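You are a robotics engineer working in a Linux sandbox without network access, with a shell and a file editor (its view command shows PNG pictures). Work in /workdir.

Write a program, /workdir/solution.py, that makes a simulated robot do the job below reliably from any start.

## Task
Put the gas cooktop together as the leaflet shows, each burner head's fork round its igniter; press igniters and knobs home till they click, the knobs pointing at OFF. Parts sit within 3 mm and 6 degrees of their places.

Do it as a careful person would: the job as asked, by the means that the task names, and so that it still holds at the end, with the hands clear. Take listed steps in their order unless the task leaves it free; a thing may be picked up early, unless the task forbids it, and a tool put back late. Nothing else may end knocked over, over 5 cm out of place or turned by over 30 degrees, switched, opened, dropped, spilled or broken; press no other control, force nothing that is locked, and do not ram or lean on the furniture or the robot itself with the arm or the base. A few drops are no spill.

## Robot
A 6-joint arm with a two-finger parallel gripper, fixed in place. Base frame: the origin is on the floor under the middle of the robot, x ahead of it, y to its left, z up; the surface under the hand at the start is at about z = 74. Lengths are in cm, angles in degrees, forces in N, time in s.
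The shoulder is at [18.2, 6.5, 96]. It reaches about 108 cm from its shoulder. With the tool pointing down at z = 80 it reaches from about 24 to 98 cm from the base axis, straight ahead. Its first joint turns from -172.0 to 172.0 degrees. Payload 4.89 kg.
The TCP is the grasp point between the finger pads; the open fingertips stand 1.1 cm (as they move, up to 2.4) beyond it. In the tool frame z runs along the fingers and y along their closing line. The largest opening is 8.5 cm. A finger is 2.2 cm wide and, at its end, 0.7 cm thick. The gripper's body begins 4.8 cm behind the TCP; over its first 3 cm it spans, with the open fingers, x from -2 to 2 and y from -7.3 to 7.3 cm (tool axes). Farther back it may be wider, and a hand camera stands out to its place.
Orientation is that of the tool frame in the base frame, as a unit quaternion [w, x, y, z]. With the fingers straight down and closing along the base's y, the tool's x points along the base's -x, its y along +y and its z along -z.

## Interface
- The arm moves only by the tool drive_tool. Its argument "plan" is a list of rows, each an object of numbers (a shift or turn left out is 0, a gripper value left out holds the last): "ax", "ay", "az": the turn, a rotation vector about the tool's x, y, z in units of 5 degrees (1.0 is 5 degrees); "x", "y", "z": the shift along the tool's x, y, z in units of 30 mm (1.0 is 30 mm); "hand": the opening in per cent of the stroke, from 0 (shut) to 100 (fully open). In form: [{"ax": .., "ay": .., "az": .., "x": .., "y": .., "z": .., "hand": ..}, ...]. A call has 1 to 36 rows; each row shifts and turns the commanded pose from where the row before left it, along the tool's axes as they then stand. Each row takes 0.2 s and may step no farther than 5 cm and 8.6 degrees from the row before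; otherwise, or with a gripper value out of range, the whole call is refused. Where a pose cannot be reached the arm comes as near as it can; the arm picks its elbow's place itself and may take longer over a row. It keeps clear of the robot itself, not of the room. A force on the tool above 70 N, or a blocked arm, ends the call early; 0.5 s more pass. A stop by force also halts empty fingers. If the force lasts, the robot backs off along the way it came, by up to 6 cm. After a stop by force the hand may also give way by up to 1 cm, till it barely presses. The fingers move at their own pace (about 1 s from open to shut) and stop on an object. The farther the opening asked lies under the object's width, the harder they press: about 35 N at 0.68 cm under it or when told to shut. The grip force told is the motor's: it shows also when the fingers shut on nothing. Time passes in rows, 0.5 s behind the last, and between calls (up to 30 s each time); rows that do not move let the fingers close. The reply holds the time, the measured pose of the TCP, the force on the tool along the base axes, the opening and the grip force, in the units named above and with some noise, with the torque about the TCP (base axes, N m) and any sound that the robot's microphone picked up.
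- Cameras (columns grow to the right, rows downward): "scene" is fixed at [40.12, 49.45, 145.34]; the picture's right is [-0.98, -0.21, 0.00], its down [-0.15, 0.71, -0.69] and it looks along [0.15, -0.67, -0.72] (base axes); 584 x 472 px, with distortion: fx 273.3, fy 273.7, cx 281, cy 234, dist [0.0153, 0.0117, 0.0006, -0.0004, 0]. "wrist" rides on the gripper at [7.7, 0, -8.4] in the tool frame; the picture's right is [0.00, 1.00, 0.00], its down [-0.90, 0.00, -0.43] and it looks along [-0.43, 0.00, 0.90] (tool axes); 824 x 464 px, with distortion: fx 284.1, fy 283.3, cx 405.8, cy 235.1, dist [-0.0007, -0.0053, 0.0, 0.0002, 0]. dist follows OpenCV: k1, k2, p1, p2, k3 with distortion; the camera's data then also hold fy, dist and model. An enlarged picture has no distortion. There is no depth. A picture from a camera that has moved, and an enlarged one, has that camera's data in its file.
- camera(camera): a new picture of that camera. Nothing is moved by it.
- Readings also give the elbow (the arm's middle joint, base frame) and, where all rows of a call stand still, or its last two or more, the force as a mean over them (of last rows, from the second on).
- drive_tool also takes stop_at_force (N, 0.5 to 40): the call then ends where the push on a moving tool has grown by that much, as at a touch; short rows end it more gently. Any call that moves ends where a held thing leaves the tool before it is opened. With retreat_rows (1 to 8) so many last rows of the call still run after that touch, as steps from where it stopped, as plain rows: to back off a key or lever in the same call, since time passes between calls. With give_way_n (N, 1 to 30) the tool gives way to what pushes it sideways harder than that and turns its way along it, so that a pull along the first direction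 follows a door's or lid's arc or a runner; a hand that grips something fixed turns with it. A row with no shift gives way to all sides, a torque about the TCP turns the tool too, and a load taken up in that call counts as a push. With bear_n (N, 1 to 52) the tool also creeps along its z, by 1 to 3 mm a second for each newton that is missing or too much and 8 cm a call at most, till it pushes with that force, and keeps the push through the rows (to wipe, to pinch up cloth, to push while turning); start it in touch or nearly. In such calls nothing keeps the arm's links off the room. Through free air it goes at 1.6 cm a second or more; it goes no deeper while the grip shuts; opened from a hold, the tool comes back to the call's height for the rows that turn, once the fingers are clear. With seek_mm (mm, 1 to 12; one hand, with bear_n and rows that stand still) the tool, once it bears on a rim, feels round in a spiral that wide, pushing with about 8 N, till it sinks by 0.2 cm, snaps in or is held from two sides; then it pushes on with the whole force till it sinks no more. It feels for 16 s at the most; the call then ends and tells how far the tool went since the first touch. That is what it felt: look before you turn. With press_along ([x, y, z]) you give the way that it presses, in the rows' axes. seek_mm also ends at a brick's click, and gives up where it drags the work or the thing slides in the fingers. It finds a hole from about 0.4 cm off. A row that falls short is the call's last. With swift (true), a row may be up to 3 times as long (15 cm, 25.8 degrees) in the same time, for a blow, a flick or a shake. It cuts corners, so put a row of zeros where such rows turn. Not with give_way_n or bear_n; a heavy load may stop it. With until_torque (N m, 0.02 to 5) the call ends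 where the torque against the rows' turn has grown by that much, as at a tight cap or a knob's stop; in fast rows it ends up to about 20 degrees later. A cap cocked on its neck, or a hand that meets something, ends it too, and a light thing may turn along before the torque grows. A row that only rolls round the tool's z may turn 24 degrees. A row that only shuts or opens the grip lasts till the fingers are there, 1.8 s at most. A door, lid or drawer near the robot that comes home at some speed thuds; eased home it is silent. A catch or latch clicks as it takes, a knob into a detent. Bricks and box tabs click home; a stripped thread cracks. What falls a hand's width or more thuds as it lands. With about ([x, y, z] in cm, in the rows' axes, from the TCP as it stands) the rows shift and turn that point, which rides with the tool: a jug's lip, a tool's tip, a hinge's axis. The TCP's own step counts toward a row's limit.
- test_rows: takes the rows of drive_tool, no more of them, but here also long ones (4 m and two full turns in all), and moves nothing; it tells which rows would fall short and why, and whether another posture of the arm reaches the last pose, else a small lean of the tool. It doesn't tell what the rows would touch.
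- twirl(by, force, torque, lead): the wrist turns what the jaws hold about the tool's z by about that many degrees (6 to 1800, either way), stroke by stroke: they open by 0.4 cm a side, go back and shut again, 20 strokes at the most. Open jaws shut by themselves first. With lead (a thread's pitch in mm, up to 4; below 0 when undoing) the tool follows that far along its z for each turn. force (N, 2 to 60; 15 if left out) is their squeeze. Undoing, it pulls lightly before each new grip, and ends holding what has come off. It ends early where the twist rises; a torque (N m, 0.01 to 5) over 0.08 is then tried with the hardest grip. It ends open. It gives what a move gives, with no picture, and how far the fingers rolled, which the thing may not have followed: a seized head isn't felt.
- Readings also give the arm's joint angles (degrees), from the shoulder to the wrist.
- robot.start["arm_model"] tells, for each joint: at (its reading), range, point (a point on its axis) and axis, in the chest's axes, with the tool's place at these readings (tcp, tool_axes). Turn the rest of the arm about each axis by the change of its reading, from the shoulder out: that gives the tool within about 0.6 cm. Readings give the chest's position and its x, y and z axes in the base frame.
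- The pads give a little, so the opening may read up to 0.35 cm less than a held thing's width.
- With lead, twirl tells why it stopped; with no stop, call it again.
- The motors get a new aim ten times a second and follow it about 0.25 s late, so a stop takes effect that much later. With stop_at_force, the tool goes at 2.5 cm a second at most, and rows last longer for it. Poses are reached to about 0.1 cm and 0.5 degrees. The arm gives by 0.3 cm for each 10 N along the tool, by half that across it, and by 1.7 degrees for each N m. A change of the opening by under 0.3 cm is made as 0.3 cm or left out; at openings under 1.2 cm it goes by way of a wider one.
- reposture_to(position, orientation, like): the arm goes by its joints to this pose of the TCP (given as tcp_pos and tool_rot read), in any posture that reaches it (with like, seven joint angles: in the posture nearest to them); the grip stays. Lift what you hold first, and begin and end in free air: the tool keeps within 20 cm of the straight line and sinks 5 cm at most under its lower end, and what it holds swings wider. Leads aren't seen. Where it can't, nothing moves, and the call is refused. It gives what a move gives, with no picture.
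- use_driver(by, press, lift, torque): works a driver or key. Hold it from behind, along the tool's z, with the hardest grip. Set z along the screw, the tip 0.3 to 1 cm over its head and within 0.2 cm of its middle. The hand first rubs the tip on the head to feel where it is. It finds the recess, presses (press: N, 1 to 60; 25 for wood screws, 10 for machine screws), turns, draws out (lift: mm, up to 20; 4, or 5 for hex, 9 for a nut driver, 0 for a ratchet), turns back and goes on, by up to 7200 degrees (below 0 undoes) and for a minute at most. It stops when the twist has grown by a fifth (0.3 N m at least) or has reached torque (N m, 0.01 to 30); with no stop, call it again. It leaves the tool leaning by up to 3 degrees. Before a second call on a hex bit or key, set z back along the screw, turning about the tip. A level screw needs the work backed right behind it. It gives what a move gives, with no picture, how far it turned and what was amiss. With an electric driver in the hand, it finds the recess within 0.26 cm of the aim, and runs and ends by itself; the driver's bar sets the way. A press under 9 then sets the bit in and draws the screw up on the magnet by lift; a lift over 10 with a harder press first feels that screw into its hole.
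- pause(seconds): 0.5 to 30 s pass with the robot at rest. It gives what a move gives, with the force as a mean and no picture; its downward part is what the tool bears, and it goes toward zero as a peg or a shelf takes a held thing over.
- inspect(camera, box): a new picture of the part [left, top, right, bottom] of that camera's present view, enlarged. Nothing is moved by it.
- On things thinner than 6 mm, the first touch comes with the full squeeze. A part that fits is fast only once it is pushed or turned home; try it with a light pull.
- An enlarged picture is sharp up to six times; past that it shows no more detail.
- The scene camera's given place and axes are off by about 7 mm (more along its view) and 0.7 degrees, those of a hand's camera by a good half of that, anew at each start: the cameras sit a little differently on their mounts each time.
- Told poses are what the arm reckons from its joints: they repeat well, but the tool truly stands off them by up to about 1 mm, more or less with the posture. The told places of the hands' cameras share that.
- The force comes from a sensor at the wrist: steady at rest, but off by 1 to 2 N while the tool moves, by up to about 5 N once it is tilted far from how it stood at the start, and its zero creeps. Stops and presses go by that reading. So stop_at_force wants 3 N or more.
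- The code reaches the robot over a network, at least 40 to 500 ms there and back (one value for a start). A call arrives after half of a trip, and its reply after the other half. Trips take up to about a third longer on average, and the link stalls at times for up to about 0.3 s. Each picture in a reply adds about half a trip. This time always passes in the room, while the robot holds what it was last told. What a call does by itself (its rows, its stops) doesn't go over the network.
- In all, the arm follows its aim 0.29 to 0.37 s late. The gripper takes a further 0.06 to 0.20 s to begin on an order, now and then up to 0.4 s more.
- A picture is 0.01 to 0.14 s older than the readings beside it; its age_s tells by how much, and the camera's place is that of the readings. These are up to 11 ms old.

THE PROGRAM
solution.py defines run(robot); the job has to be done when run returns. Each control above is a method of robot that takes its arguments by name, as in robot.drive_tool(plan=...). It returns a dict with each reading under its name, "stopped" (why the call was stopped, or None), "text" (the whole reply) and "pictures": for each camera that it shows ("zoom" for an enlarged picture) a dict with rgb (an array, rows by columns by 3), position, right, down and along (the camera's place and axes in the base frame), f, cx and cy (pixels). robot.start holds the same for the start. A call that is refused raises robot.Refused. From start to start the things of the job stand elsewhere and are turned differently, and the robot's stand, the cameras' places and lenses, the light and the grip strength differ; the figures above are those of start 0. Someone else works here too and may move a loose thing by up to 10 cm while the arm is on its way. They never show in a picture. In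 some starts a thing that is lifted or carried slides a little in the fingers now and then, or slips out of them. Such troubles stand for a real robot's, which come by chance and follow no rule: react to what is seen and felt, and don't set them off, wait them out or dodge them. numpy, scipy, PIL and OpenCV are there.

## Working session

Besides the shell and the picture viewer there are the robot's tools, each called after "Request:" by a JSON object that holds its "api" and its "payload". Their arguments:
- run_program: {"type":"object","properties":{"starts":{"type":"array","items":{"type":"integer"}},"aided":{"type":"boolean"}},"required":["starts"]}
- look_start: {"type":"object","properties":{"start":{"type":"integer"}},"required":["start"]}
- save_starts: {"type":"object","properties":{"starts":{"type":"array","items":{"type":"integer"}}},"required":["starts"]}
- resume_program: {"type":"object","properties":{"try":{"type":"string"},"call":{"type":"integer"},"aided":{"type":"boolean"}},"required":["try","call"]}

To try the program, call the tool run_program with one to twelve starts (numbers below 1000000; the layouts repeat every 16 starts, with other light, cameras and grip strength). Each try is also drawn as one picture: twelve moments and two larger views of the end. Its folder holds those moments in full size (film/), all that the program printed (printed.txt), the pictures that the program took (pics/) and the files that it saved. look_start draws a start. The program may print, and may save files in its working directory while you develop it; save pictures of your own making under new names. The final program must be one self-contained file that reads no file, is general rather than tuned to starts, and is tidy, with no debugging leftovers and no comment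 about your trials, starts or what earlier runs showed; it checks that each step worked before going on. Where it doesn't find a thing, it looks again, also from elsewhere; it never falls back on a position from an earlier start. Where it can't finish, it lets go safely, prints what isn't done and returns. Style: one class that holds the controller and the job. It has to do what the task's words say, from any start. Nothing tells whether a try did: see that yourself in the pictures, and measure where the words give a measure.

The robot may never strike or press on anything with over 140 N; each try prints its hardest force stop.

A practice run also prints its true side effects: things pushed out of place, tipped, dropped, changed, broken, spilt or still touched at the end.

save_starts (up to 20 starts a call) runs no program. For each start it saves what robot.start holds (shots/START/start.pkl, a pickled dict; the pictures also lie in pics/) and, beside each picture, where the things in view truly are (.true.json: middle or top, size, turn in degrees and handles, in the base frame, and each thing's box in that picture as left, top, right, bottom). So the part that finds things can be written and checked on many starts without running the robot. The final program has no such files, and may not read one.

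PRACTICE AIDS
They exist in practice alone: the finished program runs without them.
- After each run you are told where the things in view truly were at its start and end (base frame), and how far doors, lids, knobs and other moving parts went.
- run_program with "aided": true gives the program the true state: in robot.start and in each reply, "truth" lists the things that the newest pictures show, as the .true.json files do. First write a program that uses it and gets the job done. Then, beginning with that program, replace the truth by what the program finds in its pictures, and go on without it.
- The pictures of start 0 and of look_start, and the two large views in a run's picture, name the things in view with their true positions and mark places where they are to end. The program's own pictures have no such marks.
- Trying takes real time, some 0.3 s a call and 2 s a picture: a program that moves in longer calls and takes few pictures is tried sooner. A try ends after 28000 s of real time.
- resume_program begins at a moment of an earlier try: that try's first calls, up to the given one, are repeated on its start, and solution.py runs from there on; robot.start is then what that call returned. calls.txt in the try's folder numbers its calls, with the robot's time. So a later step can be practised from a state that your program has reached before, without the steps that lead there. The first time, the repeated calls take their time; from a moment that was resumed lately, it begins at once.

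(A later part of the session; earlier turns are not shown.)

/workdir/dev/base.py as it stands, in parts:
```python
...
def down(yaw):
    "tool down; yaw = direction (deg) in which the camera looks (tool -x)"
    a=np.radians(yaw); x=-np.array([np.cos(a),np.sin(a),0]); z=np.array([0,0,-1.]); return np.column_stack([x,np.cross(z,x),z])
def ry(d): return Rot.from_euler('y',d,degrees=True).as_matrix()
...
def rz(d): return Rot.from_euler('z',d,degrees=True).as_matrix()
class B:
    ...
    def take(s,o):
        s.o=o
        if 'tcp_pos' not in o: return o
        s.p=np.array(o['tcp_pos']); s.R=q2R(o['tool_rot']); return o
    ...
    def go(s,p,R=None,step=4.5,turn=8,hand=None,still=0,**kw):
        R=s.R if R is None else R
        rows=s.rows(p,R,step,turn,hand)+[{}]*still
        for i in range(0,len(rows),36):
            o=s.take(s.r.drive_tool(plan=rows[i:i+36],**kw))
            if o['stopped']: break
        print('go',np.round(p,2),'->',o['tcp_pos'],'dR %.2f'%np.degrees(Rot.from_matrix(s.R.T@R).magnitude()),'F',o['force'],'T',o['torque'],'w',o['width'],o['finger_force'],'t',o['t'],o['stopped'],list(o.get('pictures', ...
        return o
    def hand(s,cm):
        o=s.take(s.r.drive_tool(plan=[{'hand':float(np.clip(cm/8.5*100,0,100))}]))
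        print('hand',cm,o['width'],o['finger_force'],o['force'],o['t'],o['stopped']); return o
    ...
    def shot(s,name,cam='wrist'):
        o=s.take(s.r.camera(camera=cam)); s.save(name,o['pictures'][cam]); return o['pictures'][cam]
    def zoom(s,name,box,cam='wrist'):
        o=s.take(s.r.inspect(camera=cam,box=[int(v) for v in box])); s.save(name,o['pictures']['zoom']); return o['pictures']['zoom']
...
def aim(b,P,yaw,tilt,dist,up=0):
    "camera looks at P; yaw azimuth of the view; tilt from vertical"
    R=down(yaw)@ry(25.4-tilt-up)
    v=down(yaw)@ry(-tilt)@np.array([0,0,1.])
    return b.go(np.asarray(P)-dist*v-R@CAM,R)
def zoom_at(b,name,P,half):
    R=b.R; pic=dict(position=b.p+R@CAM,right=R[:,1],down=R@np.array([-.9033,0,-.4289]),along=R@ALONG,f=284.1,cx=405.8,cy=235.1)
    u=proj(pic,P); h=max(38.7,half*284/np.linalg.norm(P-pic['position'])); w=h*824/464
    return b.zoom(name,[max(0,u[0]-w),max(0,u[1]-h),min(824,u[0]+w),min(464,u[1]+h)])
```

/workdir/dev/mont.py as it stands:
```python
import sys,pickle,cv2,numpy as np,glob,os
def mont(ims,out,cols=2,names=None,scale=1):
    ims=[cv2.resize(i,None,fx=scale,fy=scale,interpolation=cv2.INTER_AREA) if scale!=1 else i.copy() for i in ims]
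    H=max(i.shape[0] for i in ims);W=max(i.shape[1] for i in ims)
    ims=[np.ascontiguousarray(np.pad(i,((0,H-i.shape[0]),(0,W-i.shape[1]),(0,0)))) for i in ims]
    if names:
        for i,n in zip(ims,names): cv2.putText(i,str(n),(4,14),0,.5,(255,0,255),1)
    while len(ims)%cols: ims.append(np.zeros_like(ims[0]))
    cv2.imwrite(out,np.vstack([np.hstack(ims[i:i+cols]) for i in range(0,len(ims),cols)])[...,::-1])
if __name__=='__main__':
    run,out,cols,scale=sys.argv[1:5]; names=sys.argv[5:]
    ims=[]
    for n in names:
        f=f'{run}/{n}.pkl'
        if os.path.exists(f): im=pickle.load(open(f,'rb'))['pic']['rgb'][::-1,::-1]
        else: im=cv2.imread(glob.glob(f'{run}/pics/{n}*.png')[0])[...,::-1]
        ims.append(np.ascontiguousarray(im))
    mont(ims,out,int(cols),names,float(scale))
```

View /workdir/v/m1.png

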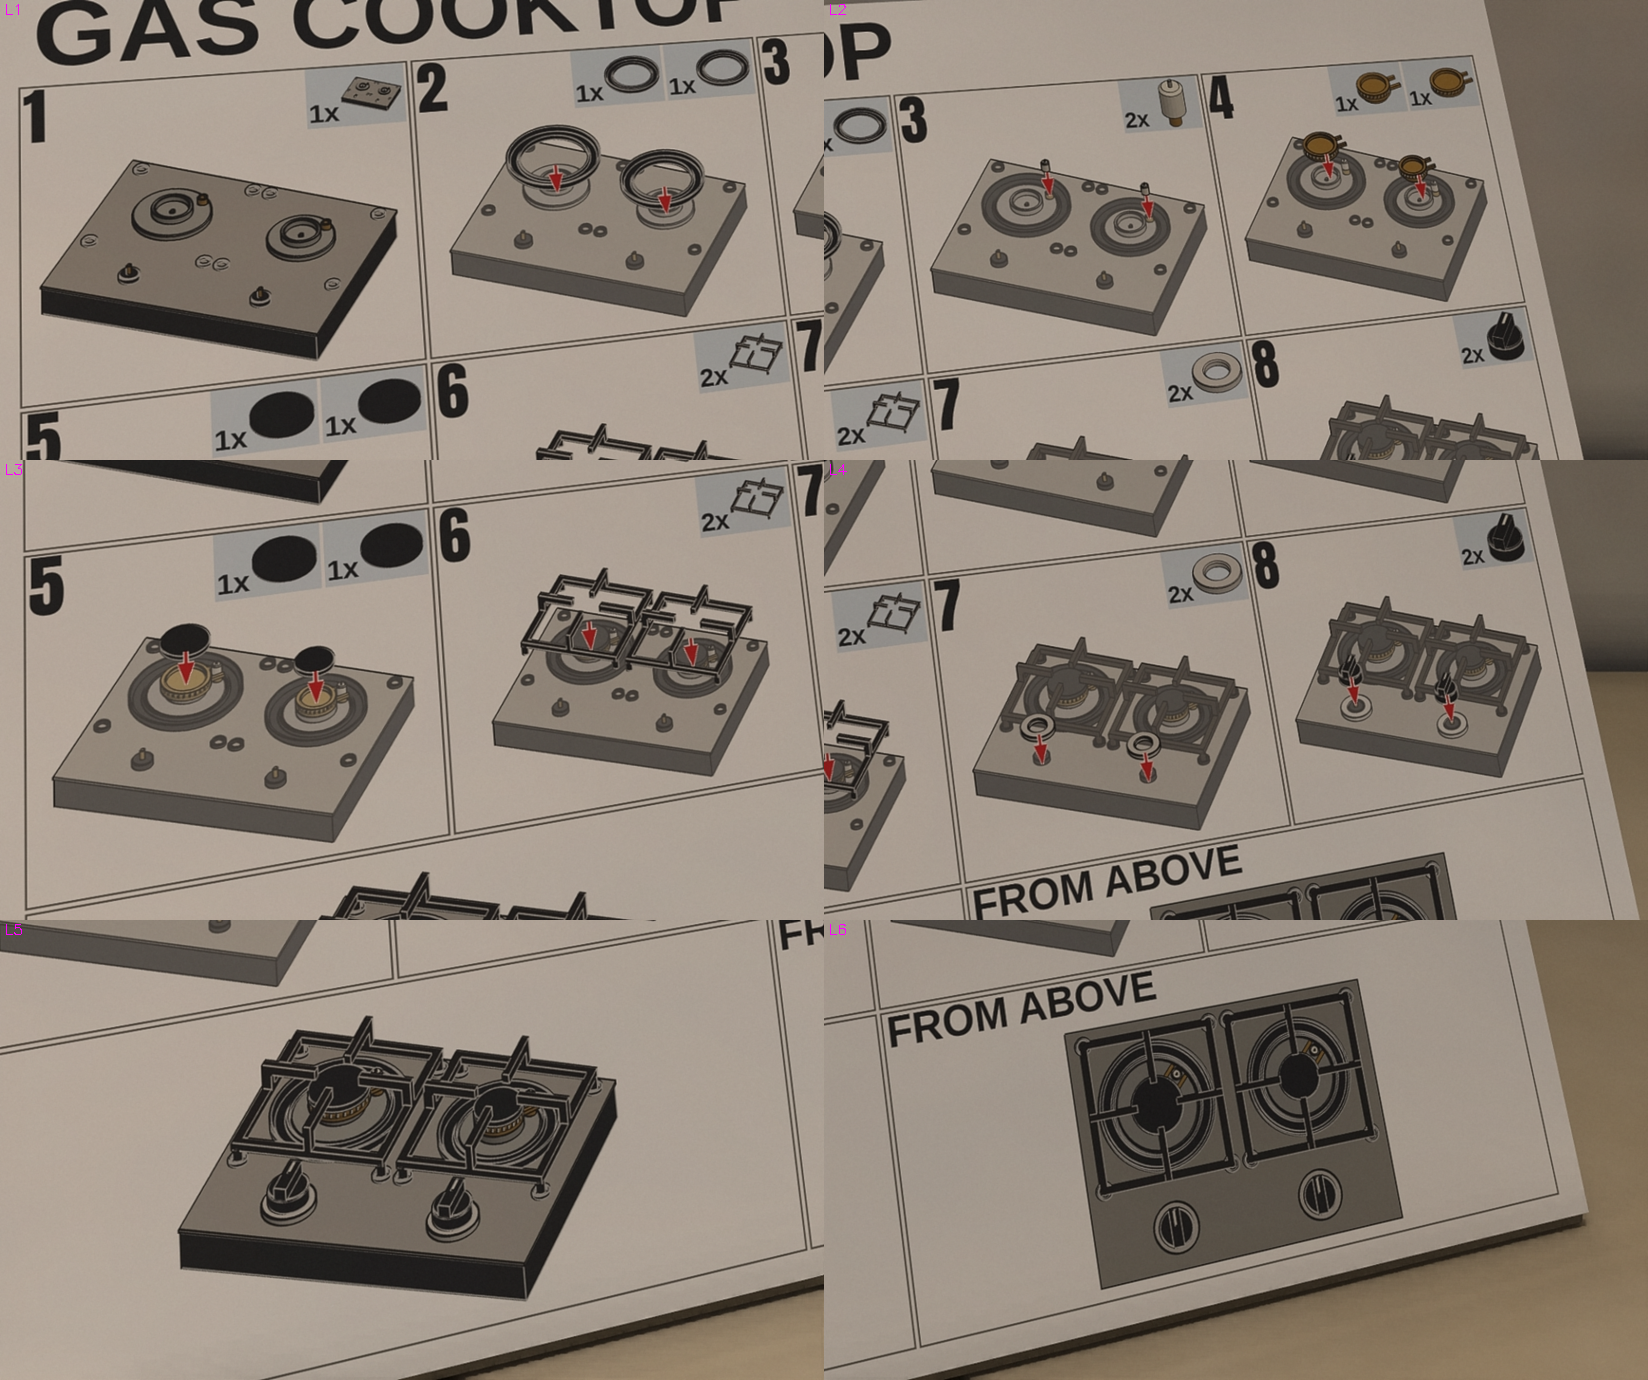

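View /workdir/v/m2.png

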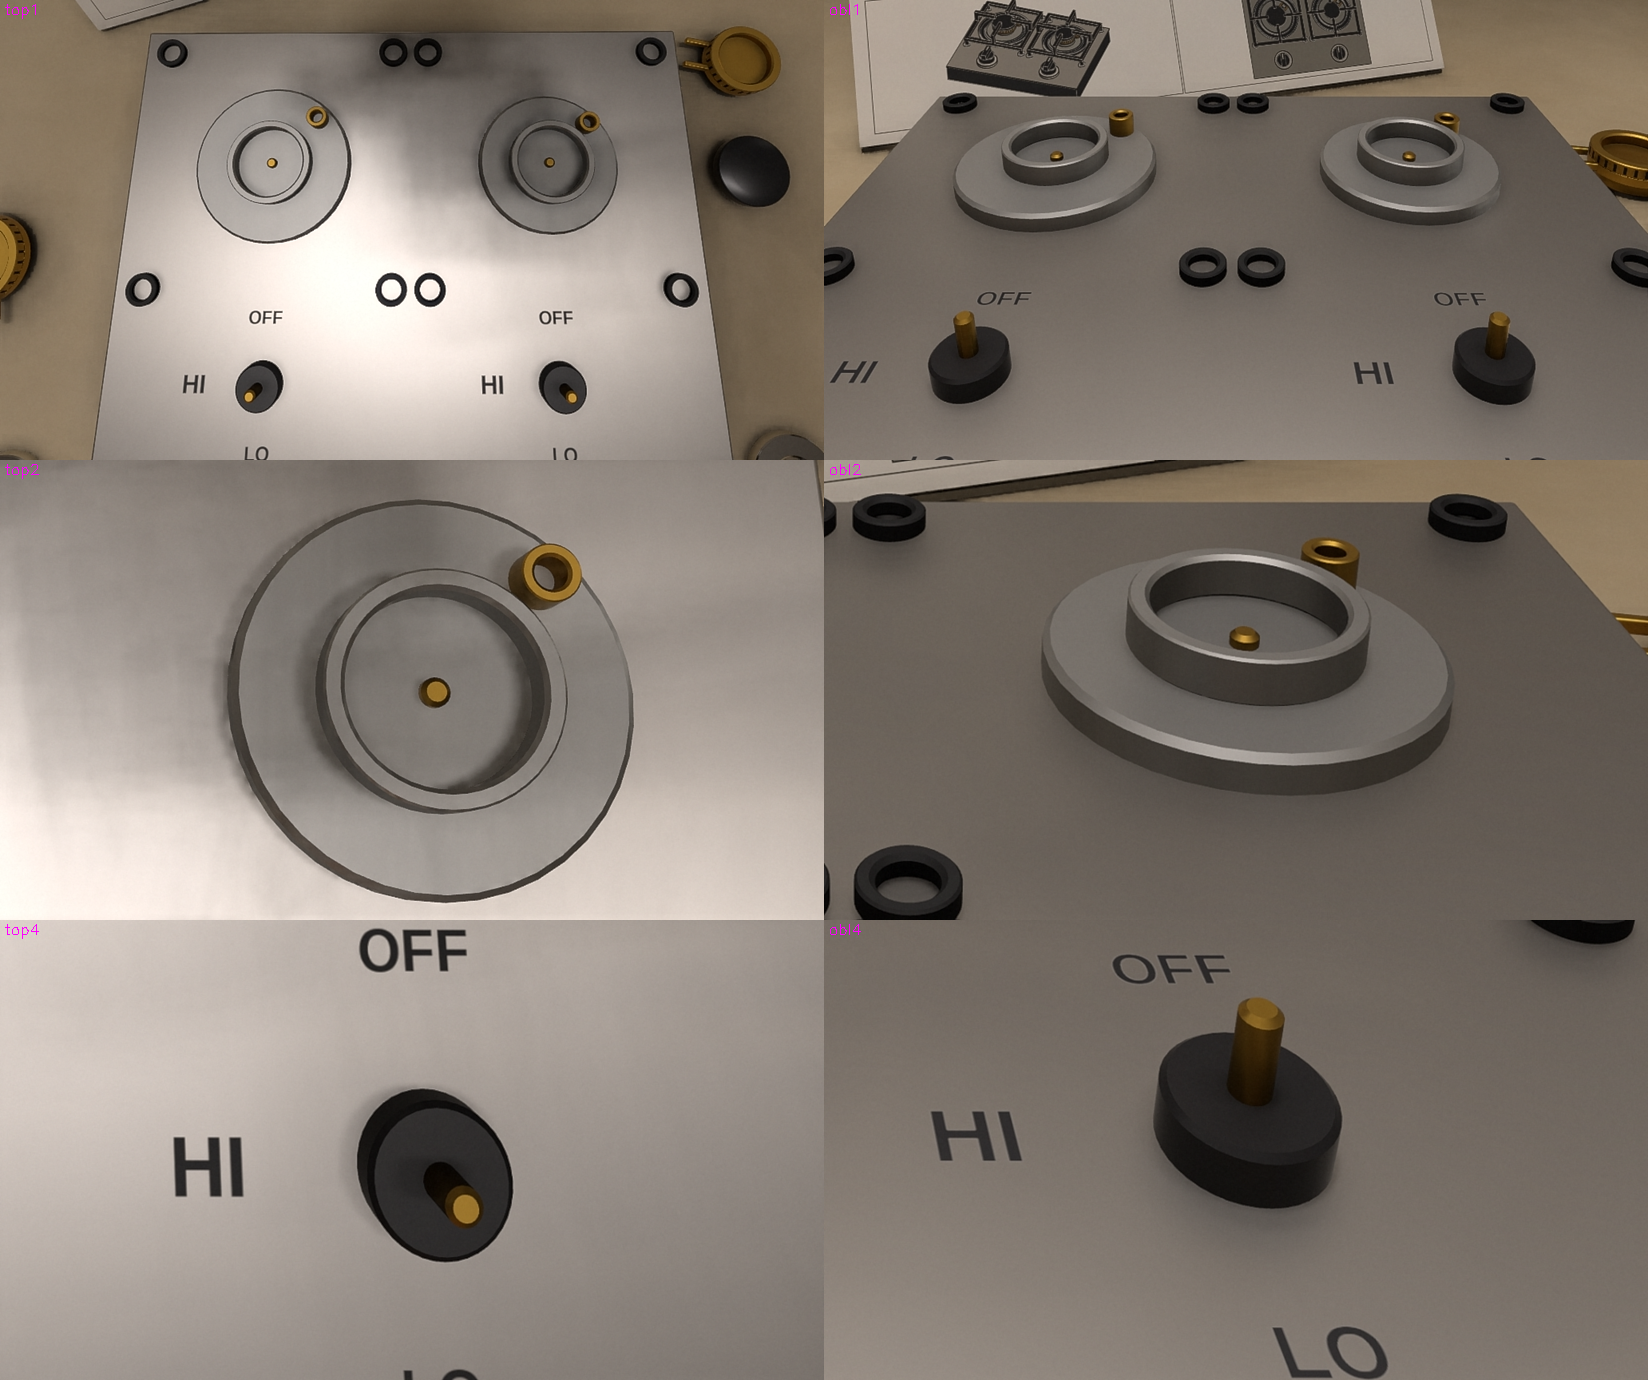

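```bash
cd /workdir && grep -E '^[0-9]+ ' runs/005_start0/printed.txt; python3 dev/mont.py runs/005_start0 v/m1.png 2 .8 p1a p1b p2a p2b p3a p3b p7a p7b  && python3 dev/mont.py runs/005_start0 v/m2.png 2 .8 p10a p10b p11a p11b p12a p12b p15a p15b
```

```text
1 large drip ring -15.0 11.176313827464671
2 large burner head 146.0 -4.58209314054048
3 large flame cap -135.0 8.20086696969307
6 small drip ring 72.0 -60.89526837258131
7 small burner head 33.0 -42.209814139007214
8 small flame cap -17.0 -42.300993511991436
10 chrome bezel 5.0 -41.20650924224928
11 gas knob 21.0 -3.315258014403364
12 white igniter -63.0 -12.965196625304161
13 gas knob -40.0 -26.025004124617986
14 white igniter 155.0 -15.804377776826545
15 igniter holder -135.0 -10.612831913139507
```

View /workdir/v/m1.png

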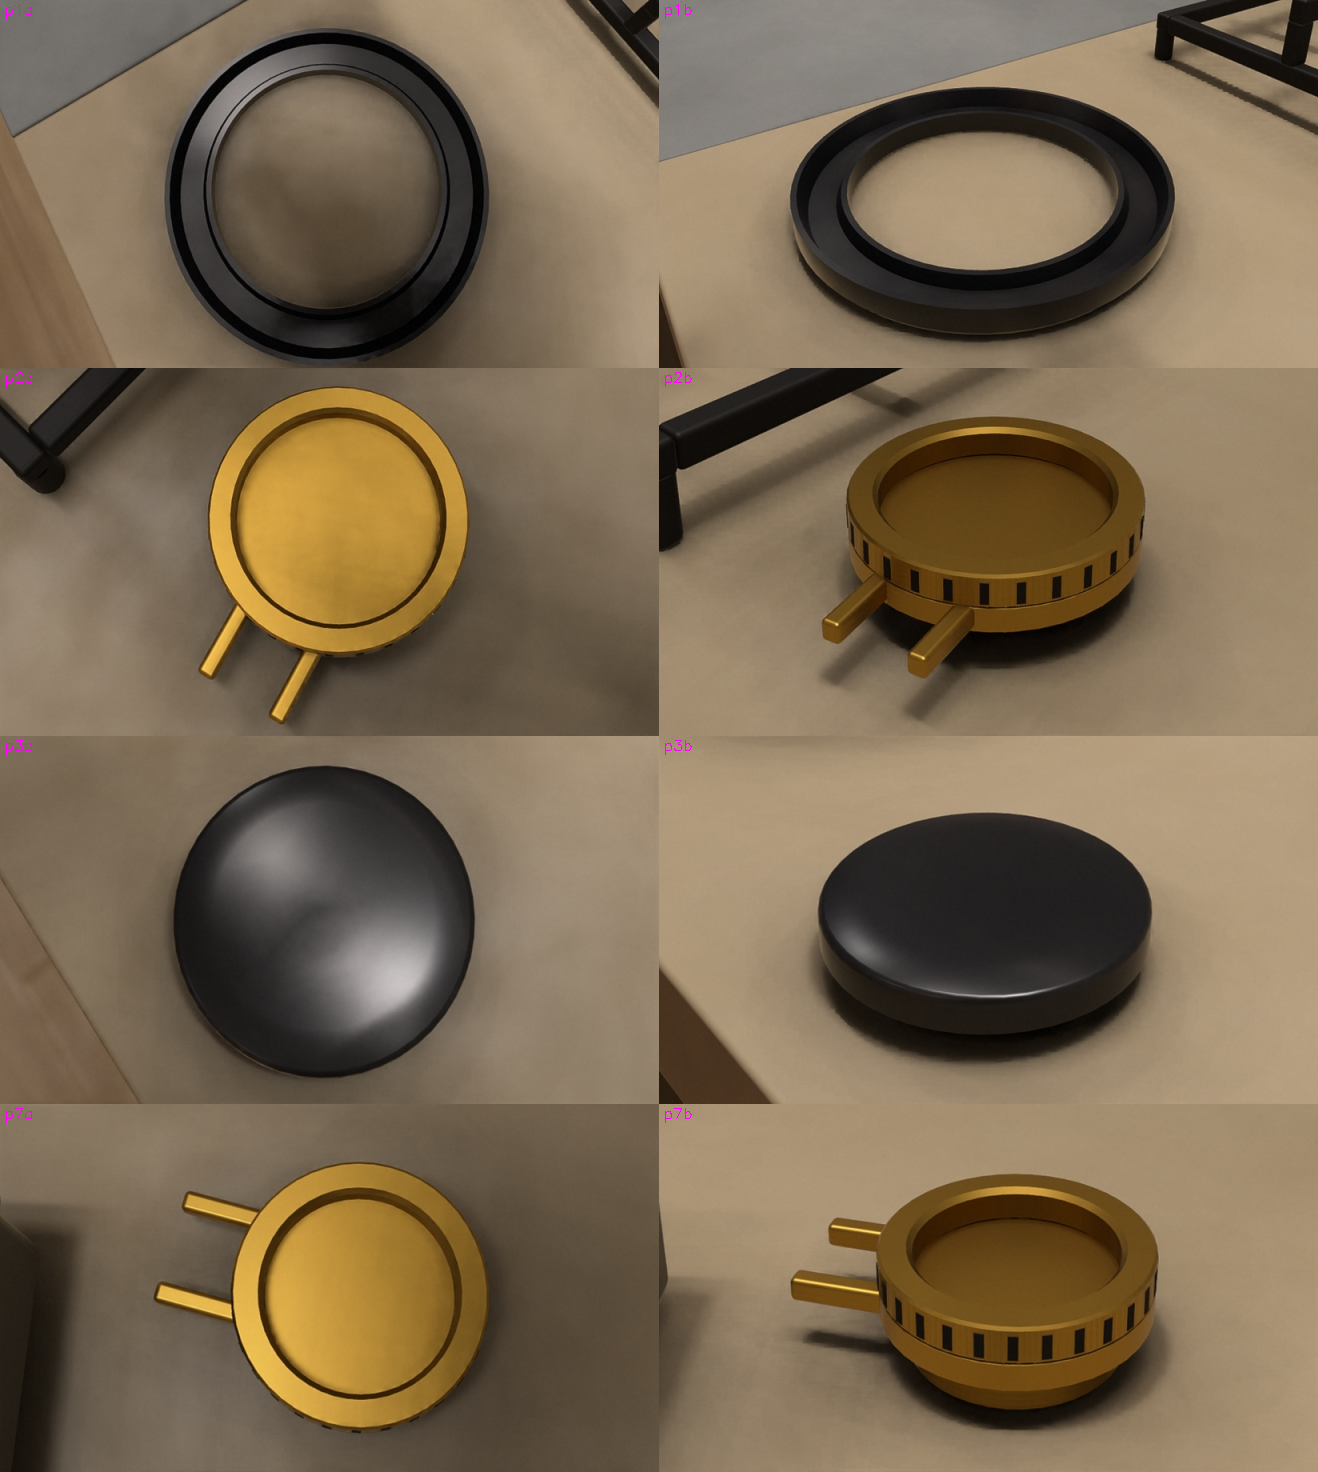

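View /workdir/v/m2.png

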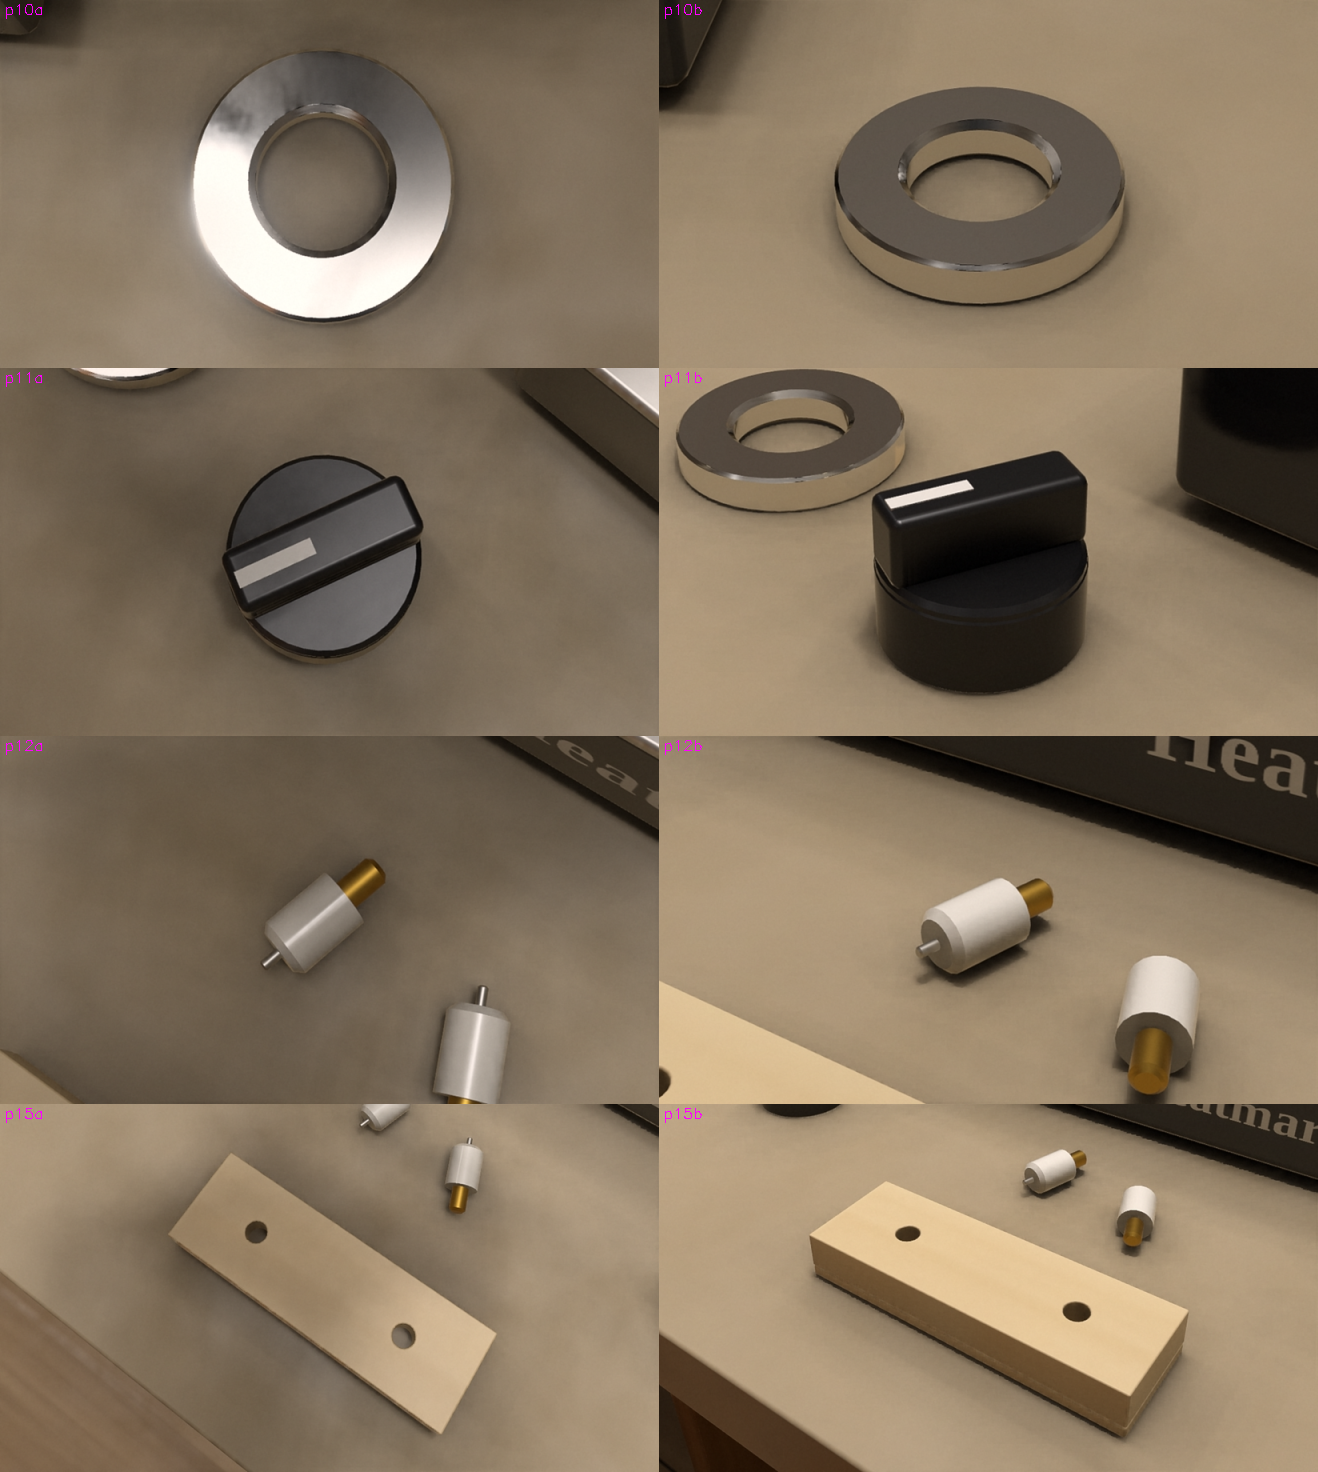

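```bash
cd /workdir
cat > dev/e1.py <<'E'
def run(robot):
    b=B(robot)
    c=np.array([65.8,-28.5,77.6]); a=np.radians(-135); ex=np.array([np.cos(a),np.sin(a),0]); ey=np.array([-np.sin(a),np.cos(a),0]); ez=np.array([0,0,1.])
    top=c+ez*.6
    k=0
    for yaw,tilt,dist in [(-45,0,30),(-45,40,30),(-45,65,28),(45,5,30),(45,45,28),(135,0,30),(135,25,32),(45,25,40),(-45,25,40),(-135,5,30),(-135,45,28)]:
        aim(b,top,yaw,tilt,dist,up=10); b.go(b.p,still=3)
        print(b.o['joint angles'])
        zoom_at(b,f'c{k}_0',top,15)
        for j,(x,y,h) in enumerate([(8,4.5,5),(-8,4.5,5),(8,-8,4),(-8,-8,4)]):
            if k in(0,1,2,3,4) or j<2: zoom_at(b,f'c{k}_{j+1}',top+x*ex+y*ey,h)
        k+=1
    P=np.array([36.6,-54.1,76.7]); k=0
    b.go(b.p+[0,0,5])
    for yaw,tilt in [(-93,0),(-93,45),(-93,70),(-48,55),(-3,30)]:
        aim(b,P,yaw,tilt,30,up=10); b.go(b.p,still=3); zoom_at(b,f's{k}',P,9 if tilt<50 else 6); k+=1
    Q=np.array([33,-42.,74]); 
    b.go(Q+[0,0,12],down(-45))
    for w in (8.5,6,4,2,1,0):
        b.hand(w); b.go(b.p,still=3); b.shot(f'f{w}'); b.zoom(f'fz{w}',[250,220,560,394])
    for w in (0,2.5,4.5):
        b.hand(w); b.go(Q+[0,0,3.2],down(-45))
        for F in (3,):
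            b.go(Q+[0,0,1.],step=.1,stop_at_force=F); print(b.o['text'][:200]); b.take(robot.pause(seconds=.5)); print('  touch',b.o['width'],b.o['tcp_pos'],b.o['force'])
        for i in range(3):
            b.go(b.p+[0,0,.03],still=3)
        b.go(Q+[0,0,4])
E
cat dev/base.py dev/e1.py > solution.py
```

```text
(no output)
```

Request:
{"api": "run_program", "payload": {"starts": [0]}}

```text
start 0: the program ran to its end; ended at 127 s after 130 calls; force stops 0; side effects: none; picture: runs/006_start0/film.png
truly, at the start (base frame, cm): two-burner cooktop body middle [65.8, -28.5, 77.6], turned -135.0 degrees; large drip ring middle [82.5, 16.3, 74.6], turned -15.0 degrees; large burner head middle [83.6, -6.7, 75.0], turned 146.0 degrees; large flame cap middle [68.0, 9.8, 74.7], turned -135.0 degrees; pan support middle [96.0, -0.4, 76.7], turned 44.0 degrees; chrome bezel middle [71.9, 0.1, 74.4], turned 148.0 degrees; small drip ring middle [21.6, -38.8, 74.6], turned 72.0 degrees; small burner head middle [58.1, -52.7, 75.0], turned 33.0 degrees; small flame cap middle [52.2, -47.5, 74.7], turned -17.0 degrees; pan support middle [36.6, -54.1, 76.7], turned 87.0 degrees; chrome bezel middle [39.4, -34.5, 74.4], turned 5.0 degrees; gas knob middle [65.6, -3.8, 75.5], turned 21.0 degrees; white igniter middle [56.9, -13.1, 74.6], turned -63.0 degrees; gas knob middle [46.9, -22.9, 75.5], turned -40.0 degrees; white igniter middle [53.7, -15.2, 74.6], turned 155.0 degrees; igniter holder middle [50.7, -9.5, 74.8], turned -135.0 degrees
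truly, at the end (base frame, cm): two-burner cooktop body middle [65.8, -28.5, 77.6], turned -135.0 degrees; large drip ring middle [82.5, 16.3, 74.6], turned -15.0 degrees; large burner head middle [83.6, -6.7, 75.0], turned 146.0 degrees; large flame cap middle [68.0, 9.8, 74.7], turned -135.0 degrees; pan support middle [96.0, -0.4, 76.7], turned 44.0 degrees; chrome bezel middle [71.9, 0.1, 74.4], turned 148.0 degrees; small drip ring middle [21.6, -38.8, 74.6], turned 72.0 degrees; small burner head middle [58.1, -52.7, 75.0], turned 33.0 degrees; small flame cap middle [52.2, -47.5, 74.7], turned -17.0 degrees; pan support middle [36.6, -54.1, 76.7], turned 87.0 degrees; chrome bezel middle [39.4, -34.5, 74.4], turned 5.0 degrees; gas knob middle [65.6, -3.8, 75.5], turned 21.0 degrees; gas knob middle [46.9, -22.9, 75.5], turned -40.0 degrees; white igniter middle [53.7, -15.2, 74.6], turned 155.0 degrees; igniter holder middle [50.7, -9.5, 74.8], turned -135.0 degrees; poaching cup middle [22.8, -81.7, 76.3], turned -75.0 degrees
t 102.7 None []
go [ 33. -42.  78.] -> [33.07, -41.94, 77.96] dR 0.00 F [0.6, -0.5, -0.4] T [0.07, 0.1, 0.0] w 0.0 25.7 t 103.6 None []
hand 2.5 2.48 0.1 [0.4, -0.6, -0.1] 104.9 None
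go [ 33.  -42.   77.2] -> [32.97, -41.99, 77.27] dR 0.33 F [0.4, -0.7, 0.8] T [0.11, 0.08, 0.02] w 2.48 0.0 t 105.8 None []
go [ 33. -42.  75.] -> [32.95, -41.97, 76.38] dR 0.11 F [0.3, 0.0, 0.3] T [0.02, 0.06, 0.02] w 2.48 0.1 t 108.5 stopped in row 11: the force on the tool changed by as much as was asked; the commanded pose now lies on the row's line, as far along as the tool got []
t: 108.5
tcp_pos: [32.95, -41.97, 76.38]
tool_rot: [0.001, 0.383, 0.924, 0.002]
force: [0.3, 0.0, 0.3]
torque: [0.02, 0.06, 0.02]
width: 2.48
finger_force: 0.1
joint angles: [-73.0, 25.4, 0.0, 124.2, 
  touch 2.48 [32.94, -41.97, 76.38] [0.4, 0.1, 0.8]
go [ 32.94 -41.97  76.41] -> [32.95, -41.97, 76.38] dR 0.00 F [0.6, -0.2, 0.5] T [0.06, 0.1, 0.01] w 2.48 0.0 t 111.1 None []
go [ 32.95 -41.97  76.41] -> [32.95, -41.97, 76.38] dR 0.00 F [0.5, 0.0, 0.7] T [0.01, 0.07, 0.02] w 2.48 0.0 t 112.6 None []
go [ 32.95 -41.97  76.41] -> [32.96, -41.97, 76.48] dR 0.00 F [0.7, 0.2, 0.7] T [0.0, 0.12, 0.0] w 2.48 0.0 t 114.1 None []
go [ 33. -42.  78.] -> [32.98, -42.07, 77.94] dR 0.00 F [0.6, -0.5, -0.1] T [0.08, 0.11, 0.0] w 2.48 0.0 t 115.0 None []
hand 4.5 4.5 0.1 [0.6, -0.2, 0.1] 116.3 None
go [ 33.  -42.   77.2] -> [33.07, -41.96, 77.14] dR 0.26 F [0.6, -0.2, 0.3] T [0.02, 0.1, 0.02] w 4.5 0.0 t 117.2 None []
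go [ 33. -42.  75.] -> [33.05, -41.97, 76.16] dR 0.11 F [0.4, 0.2, 1.0] T [-0.01, 0.06, 0.0] w 4.5 0.0 t 120.3 stopped in row 13: the force on the tool changed by as much as was asked; the commanded pose now lies on the row's line, as far along as the tool got []
t: 120.3
tcp_pos: [33.05, -41.97, 76.16]
tool_rot: [-0.002, 0.383, 0.924, 0.0]
force: [0.4, 0.2, 1.0]
torque: [-0.01, 0.06, 0.0]
width: 4.5
finger_force: 0.0
joint angles: [-72.7, 25.8, 0.0, 124.1, 14
  touch 4.5 [33.06, -41.97, 76.16] [0.1, -0.1, 1.1]
go [ 33.06 -41.97  76.19] -> [33.06, -41.97, 76.16] dR 0.00 F [0.2, 0.2, 1.2] T [0.01, 0.03, 0.0] w 4.5 0.0 t 123.0 None []
go [ 33.06 -41.97  76.19] -> [33.06, -41.97, 76.16] dR 0.00 F [0.2, 0.2, 1.4] T [0.01, 0.03, 0.0] w 4.5 0.0 t 124.5 None []
go [ 33.06 -41.97  76.19] -> [33.05, -42.0, 76.26] dR 0.00 F [-0.2, -0.1, 0.8] T [0.04, -0.04, 0.0] w 4.5 0.0 t 126.0 None []
go [ 33. -42.  78.] -> [32.94, -41.99, 77.95] dR 0.00 F [0.1, -0.1, -0.6] T [0.03, 0.01, 0.0] w 4.5 0.0 t 126.8 None []
```

```bash
cd /workdir && grep -E '^(go|hand|  touch)' runs/006_start0/printed.txt | cut -c1-170 | sed -n '1,22p;34,60p'; python3 dev/mont.py runs/006_start0 v/m1.png 2 .8 s0 s1 s2 s3 f2 fz2;
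```

```text
go [ 69.47 -32.17  98.06] -> [69.51, -32.14, 98.08] dR 0.06 F [0.0, -0.7, 0.3] T [0.1, -0.01, 0.0] w 8.53 0.2 t 2.3 None []
go [ 69.51 -32.14  98.08] -> [69.49, -32.15, 98.07] dR 0.00 F [0.4, -0.6, 0.4] T [0.09, 0.03, 0.0] w 8.53 0.0 t 3.8 None []
go [ 59.59 -22.29  96.75] -> [59.53, -22.26, 96.75] dR 0.18 F [0.3, 0.5, 0.1] T [-0.05, 0.06, -0.02] w 8.53 0.1 t 6.6 None []
go [ 59.53 -22.26  96.75] -> [59.56, -22.29, 96.75] dR 0.25 F [0.5, 0.6, 0.3] T [-0.06, 0.08, -0.03] w 8.53 0.0 t 8.1 None []
go [ 55.91 -18.61  90.45] -> [55.98, -18.61, 90.46] dR 0.45 F [-0.6, 0.4, 0.6] T [0.04, 0.02, 0.04] w 8.53 0.1 t 10.4 None []
go [ 55.98 -18.61  90.46] -> [55.96, -18.63, 90.45] dR 0.00 F [-0.6, 0.7, 0.4] T [0.0, 0.0, 0.02] w 8.53 0.0 t 11.8 None []
go [ 68.23 -26.07  98.43] -> [68.26, -26.09, 98.34] dR 0.42 F [0.8, -0.4, -0.1] T [0.06, 0.1, -0.02] w 8.53 0.1 t 16.3 None []
go [ 68.26 -26.09  98.34] -> [68.26, -26.12, 98.36] dR 0.11 F [0.8, -0.4, -0.1] T [0.05, 0.12, -0.01] w 8.53 0.0 t 17.8 None []
go [ 59.47 -34.83  94.5 ] -> [59.5, -34.87, 94.54] dR 0.15 F [0.9, -0.5, 0.1] T [0.06, 0.1, 0.08] w 8.53 0.2 t 20.4 None []
go [ 59.5  -34.87  94.54] -> [59.51, -34.84, 94.53] dR 0.11 F [0.9, -0.3, 0.2] T [0.05, 0.1, 0.06] w 8.53 0.0 t 21.9 None []
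go [ 62.13 -24.83  98.06] -> [62.1, -24.86, 98.05] dR 0.19 F [0.1, 0.2, -0.2] T [-0.04, 0.01, 0.01] w 8.53 0.0 t 26.3 None []
go [ 62.1  -24.86  98.05] -> [62.08, -24.84, 98.06] dR 0.16 F [0.2, 0.4, 0.0] T [-0.06, 0.02, 0.0] w 8.53 0.1 t 27.8 None []
go [ 69.  -31.7 100.2] -> [69.02, -31.69, 100.26] dR 0.29 F [0.1, -0.8, -0.4] T [0.12, 0.02, 0.01] w 8.53 0.0 t 29.7 None []
go [ 69.02 -31.69 100.26] -> [69.01, -31.69, 100.21] dR 0.00 F [0.0, -0.8, -0.2] T [0.13, 0.0, 0.01] w 8.53 0.0 t 31.2 None []
go [ 60.21 -34.09 107.45] -> [60.12, -34.11, 107.34] dR 0.53 F [0.1, -0.5, 0.0] T [0.08, 0.0, 0.01] w 8.53 0.0 t 34.8 None []
go [ 60.12 -34.11 107.34] -> [60.17, -34.11, 107.34] dR 0.15 F [0.3, -0.7, -0.1] T [0.09, 0.02, 0.02] w 8.53 0.0 t 36.3 None []
go [ 60.21 -22.91 107.45] -> [60.18, -22.91, 107.54] dR 0.21 F [0.4, -0.4, 0.3] T [0.07, 0.06, 0.01] w 8.53 0.0 t 39.9 None []
go [ 60.18 -22.91 107.54] -> [60.17, -22.94, 107.55] dR 0.28 F [0.3, -0.1, 0.0] T [0.01, 0.05, 0.01] w 8.53 0.0 t 41.4 None []
go [ 63.37 -30.93  98.43] -> [63.41, -30.91, 98.4] dR 0.33 F [0.5, 0.1, -0.1] T [-0.01, 0.07, 0.02] w 8.53 0.0 t 45.0 None []
go [ 63.41 -30.91  98.4 ] -> [63.42, -30.92, 98.39] dR 0.23 F [0.2, 0.4, -0.1] T [-0.04, 0.04, 0.01] w 8.53 0.1 t 46.5 None []
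go [ 72.13 -22.17  94.5 ] -> [72.16, -22.2, 94.5] dR 0.10 F [-1.2, -1.3, 0.6] T [0.21, -0.17, -0.01] w 8.53 0.1 t 48.9 None []
go [ 72.16 -22.2   94.5 ] -> [72.15, -22.17, 94.49] dR 0.20 F [-0.4, -1.6, 0.7] T [0.24, -0.07, -0.06] w 8.53 0.1 t 50.4 None []
go [ 33. -42.  86.] -> [33.03, -42.05, 86.04] dR 0.23 F [0.0, -0.5, -0.3] T [0.09, -0.02, 0.01] w 8.53 0.0 t 74.5 None []
hand 8.5 8.53 0.1 [-0.3, -0.7, 0.1] 75.3 None
go [ 33.01 -42.03  86.06] -> [33.01, -42.03, 86.06] dR 0.00 F [-0.5, -0.7, 0.0] T [0.12, -0.08, 0.02] w 8.53 0.1 t 76.9 None []
hand 6 6.04 0.0 [-0.4, -0.4, -0.2] 78.5 None
go [ 33.01 -42.03  86.06] -> [33.01, -42.03, 86.06] dR 0.00 F [0.0, -0.7, 0.0] T [0.1, -0.01, 0.01] w 6.04 0.0 t 80.0 None []
hand 4 4.03 0.1 [-0.2, -0.4, 0.1] 81.6 None
go [ 33.01 -42.03  86.06] -> [33.01, -42.03, 86.06] dR 0.00 F [-0.5, -0.5, 0.0] T [0.08, -0.08, 0.02] w 4.03 0.1 t 83.1 None []
hand 2 2.05 0.0 [-0.2, -0.4, 0.0] 84.7 None
go [ 33.01 -42.03  86.06] -> [33.01, -42.03, 86.06] dR 0.00 F [-0.3, -0.4, 0.0] T [0.05, -0.06, 0.01] w 2.05 0.1 t 86.2 None []
hand 1 1.05 0.1 [-0.2, -0.2, -0.2] 87.8 None
go [ 33.01 -42.03  86.06] -> [33.01, -42.03, 86.06] dR 0.00 F [-0.3, -0.2, -0.1] T [0.03, -0.06, 0.01] w 1.05 0.1 t 89.3 None []
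hand 0 0.0 25.9 [-0.4, -0.3, 0.0] 90.7 None
go [ 33.01 -42.03  86.06] -> [33.01, -42.03, 86.06] dR 0.00 F [-0.3, -0.5, 0.1] T [0.08, -0.05, 0.01] w 0.0 25.6 t 92.2 None []
hand 0 0.0 26.0 [-0.3, -0.4, -0.2] 93.4 None
go [ 33.  -42.   77.2] -> [32.97, -41.99, 77.13] dR 0.35 F [0.3, -0.7, -0.3] T [0.09, 0.04, 0.0] w 0.0 25.4 t 94.5 None []
go [ 33. -42.  75.] -> [32.98, -41.98, 76.38] dR 0.16 F [0.7, -0.2, 0.9] T [0.04, 0.09, 0.02] w 0.0 25.5 t 97.1 stopped in row 10: the force on the tool changed by as muc
  touch 0.0 [32.98, -41.98, 76.38] [0.9, -0.2, 0.6]
go [ 32.98 -41.98  76.41] -> [32.98, -41.98, 76.38] dR 0.00 F [0.7, -0.1, 0.7] T [0.04, 0.1, 0.02] w 0.0 25.5 t 99.7 None []
go [ 32.98 -41.98  76.41] -> [32.98, -41.98, 76.38] dR 0.00 F [0.9, -0.3, 0.8] T [0.06, 0.12, 0.02] w 0.0 25.2 t 101.2 None []
go [ 32.98 -41.98  76.41] -> [32.97, -42.01, 76.49] dR 0.00 F [0.9, 0.3, 0.0] T [-0.04, 0.14, 0.01] w 0.0 25.7 t 102.7 None []
go [ 33. -42.  78.] -> [33.07, -41.94, 77.96] dR 0.00 F [0.6, -0.5, -0.4] T [0.07, 0.1, 0.0] w 0.0 25.7 t 103.6 None []
hand 2.5 2.48 0.1 [0.4, -0.6, -0.1] 104.9 None
go [ 33.  -42.   77.2] -> [32.97, -41.99, 77.27] dR 0.33 F [0.4, -0.7, 0.8] T [0.11, 0.08, 0.02] w 2.48 0.0 t 105.8 None []
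go [ 33. -42.  75.] -> [32.95, -41.97, 76.38] dR 0.11 F [0.3, 0.0, 0.3] T [0.02, 0.06, 0.02] w 2.48 0.1 t 108.5 stopped in row 11: the force on the tool changed by as muc
  touch 2.48 [32.94, -41.97, 76.38] [0.4, 0.1, 0.8]
go [ 32.94 -41.97  76.41] -> [32.95, -41.97, 76.38] dR 0.00 F [0.6, -0.2, 0.5] T [0.06, 0.1, 0.01] w 2.48 0.0 t 111.1 None []
go [ 32.95 -41.97  76.41] -> [32.95, -41.97, 76.38] dR 0.00 F [0.5, 0.0, 0.7] T [0.01, 0.07, 0.02] w 2.48 0.0 t 112.6 None []
```

View /workdir/v/m1.png

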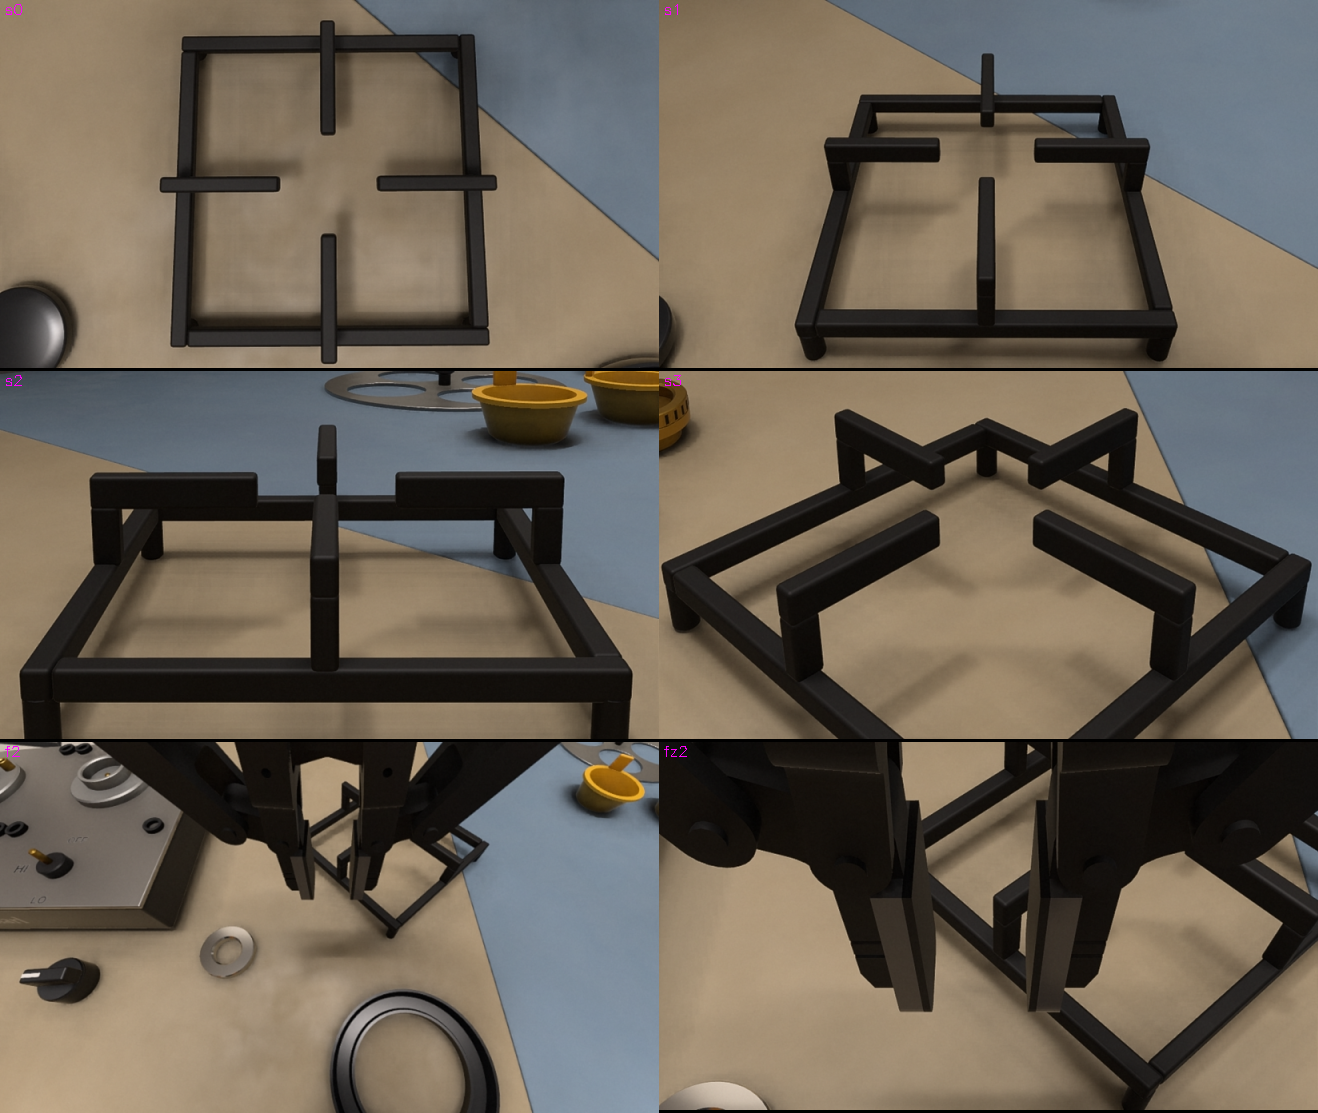

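```bash
cd /workdir && cat > dev/e1.py <<'E'
def run(robot):
    b=B(robot)
    cp=b.p.copy(); cR=b.R.copy()
    def cmd(p,R,still=0,tag='',**kw):
        nonlocal cp,cR
        t0=b.o['t']
        rows=b.rows(p,R,p0=cp,R0=cR)+[{}]*still
        o=b.take(robot.drive_tool(plan=rows,**kw)); cp=np.array(p,float); cR=R
        print(tag,np.round(p,2),'err',np.round(b.p-cp,2),np.round(Rot.from_matrix(b.R@R.T).as_rotvec(degrees=True),2),'dt %.1f'%(o['t']-t0),len(rows),o['stopped'])
    P=np.array([62,-26,90.]);R=down(-45)
    cmd(P,R,tag='big')
    for i in range(3):
        b.take(robot.pause(seconds=.5)); print('  pause',np.round(b.p-cp,2),np.round(Rot.from_matrix(b.R@R.T).as_rotvec(degrees=True),2))
    for i in range(8): cmd(cp+[.03,0,0],R,tag='x+.03')
    for i in range(6): cmd(cp+[0,-.05,0],R,tag='y-.05')
    for i in range(4): cmd(cp+[0,0,-.1],R,tag='z-.1')
    for i in range(4): cmd(cp+[0,0,-.5],R,tag='z-.5')
    for i in range(4): cmd(cp,cR@rz(.3),tag='rz.3')
    for i in range(3):
        cmd(P+[0,0,5],R,tag='up');cmd(P,R,tag='dn',still=2)
    for i in range(3):
        cmd(P+[5,5,5],R@ry(20)@rz(30),tag='away');cmd(P,R,tag='back',still=2)
    for i in range(3): cmd(cp+[0,0,-.5],R,tag='z-.5 saf',stop_at_force=5)
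    for i in range(4): cmd(cp+[0.03,0,0],R,tag='x.03 gw',give_way_n=10)
    for i in range(4): cmd(cp+[0.03,0,0],R,tag='x.03 saf',stop_at_force=10)
E
cat dev/base.py dev/e1.py > solution.py
```

```text
(no output)
```

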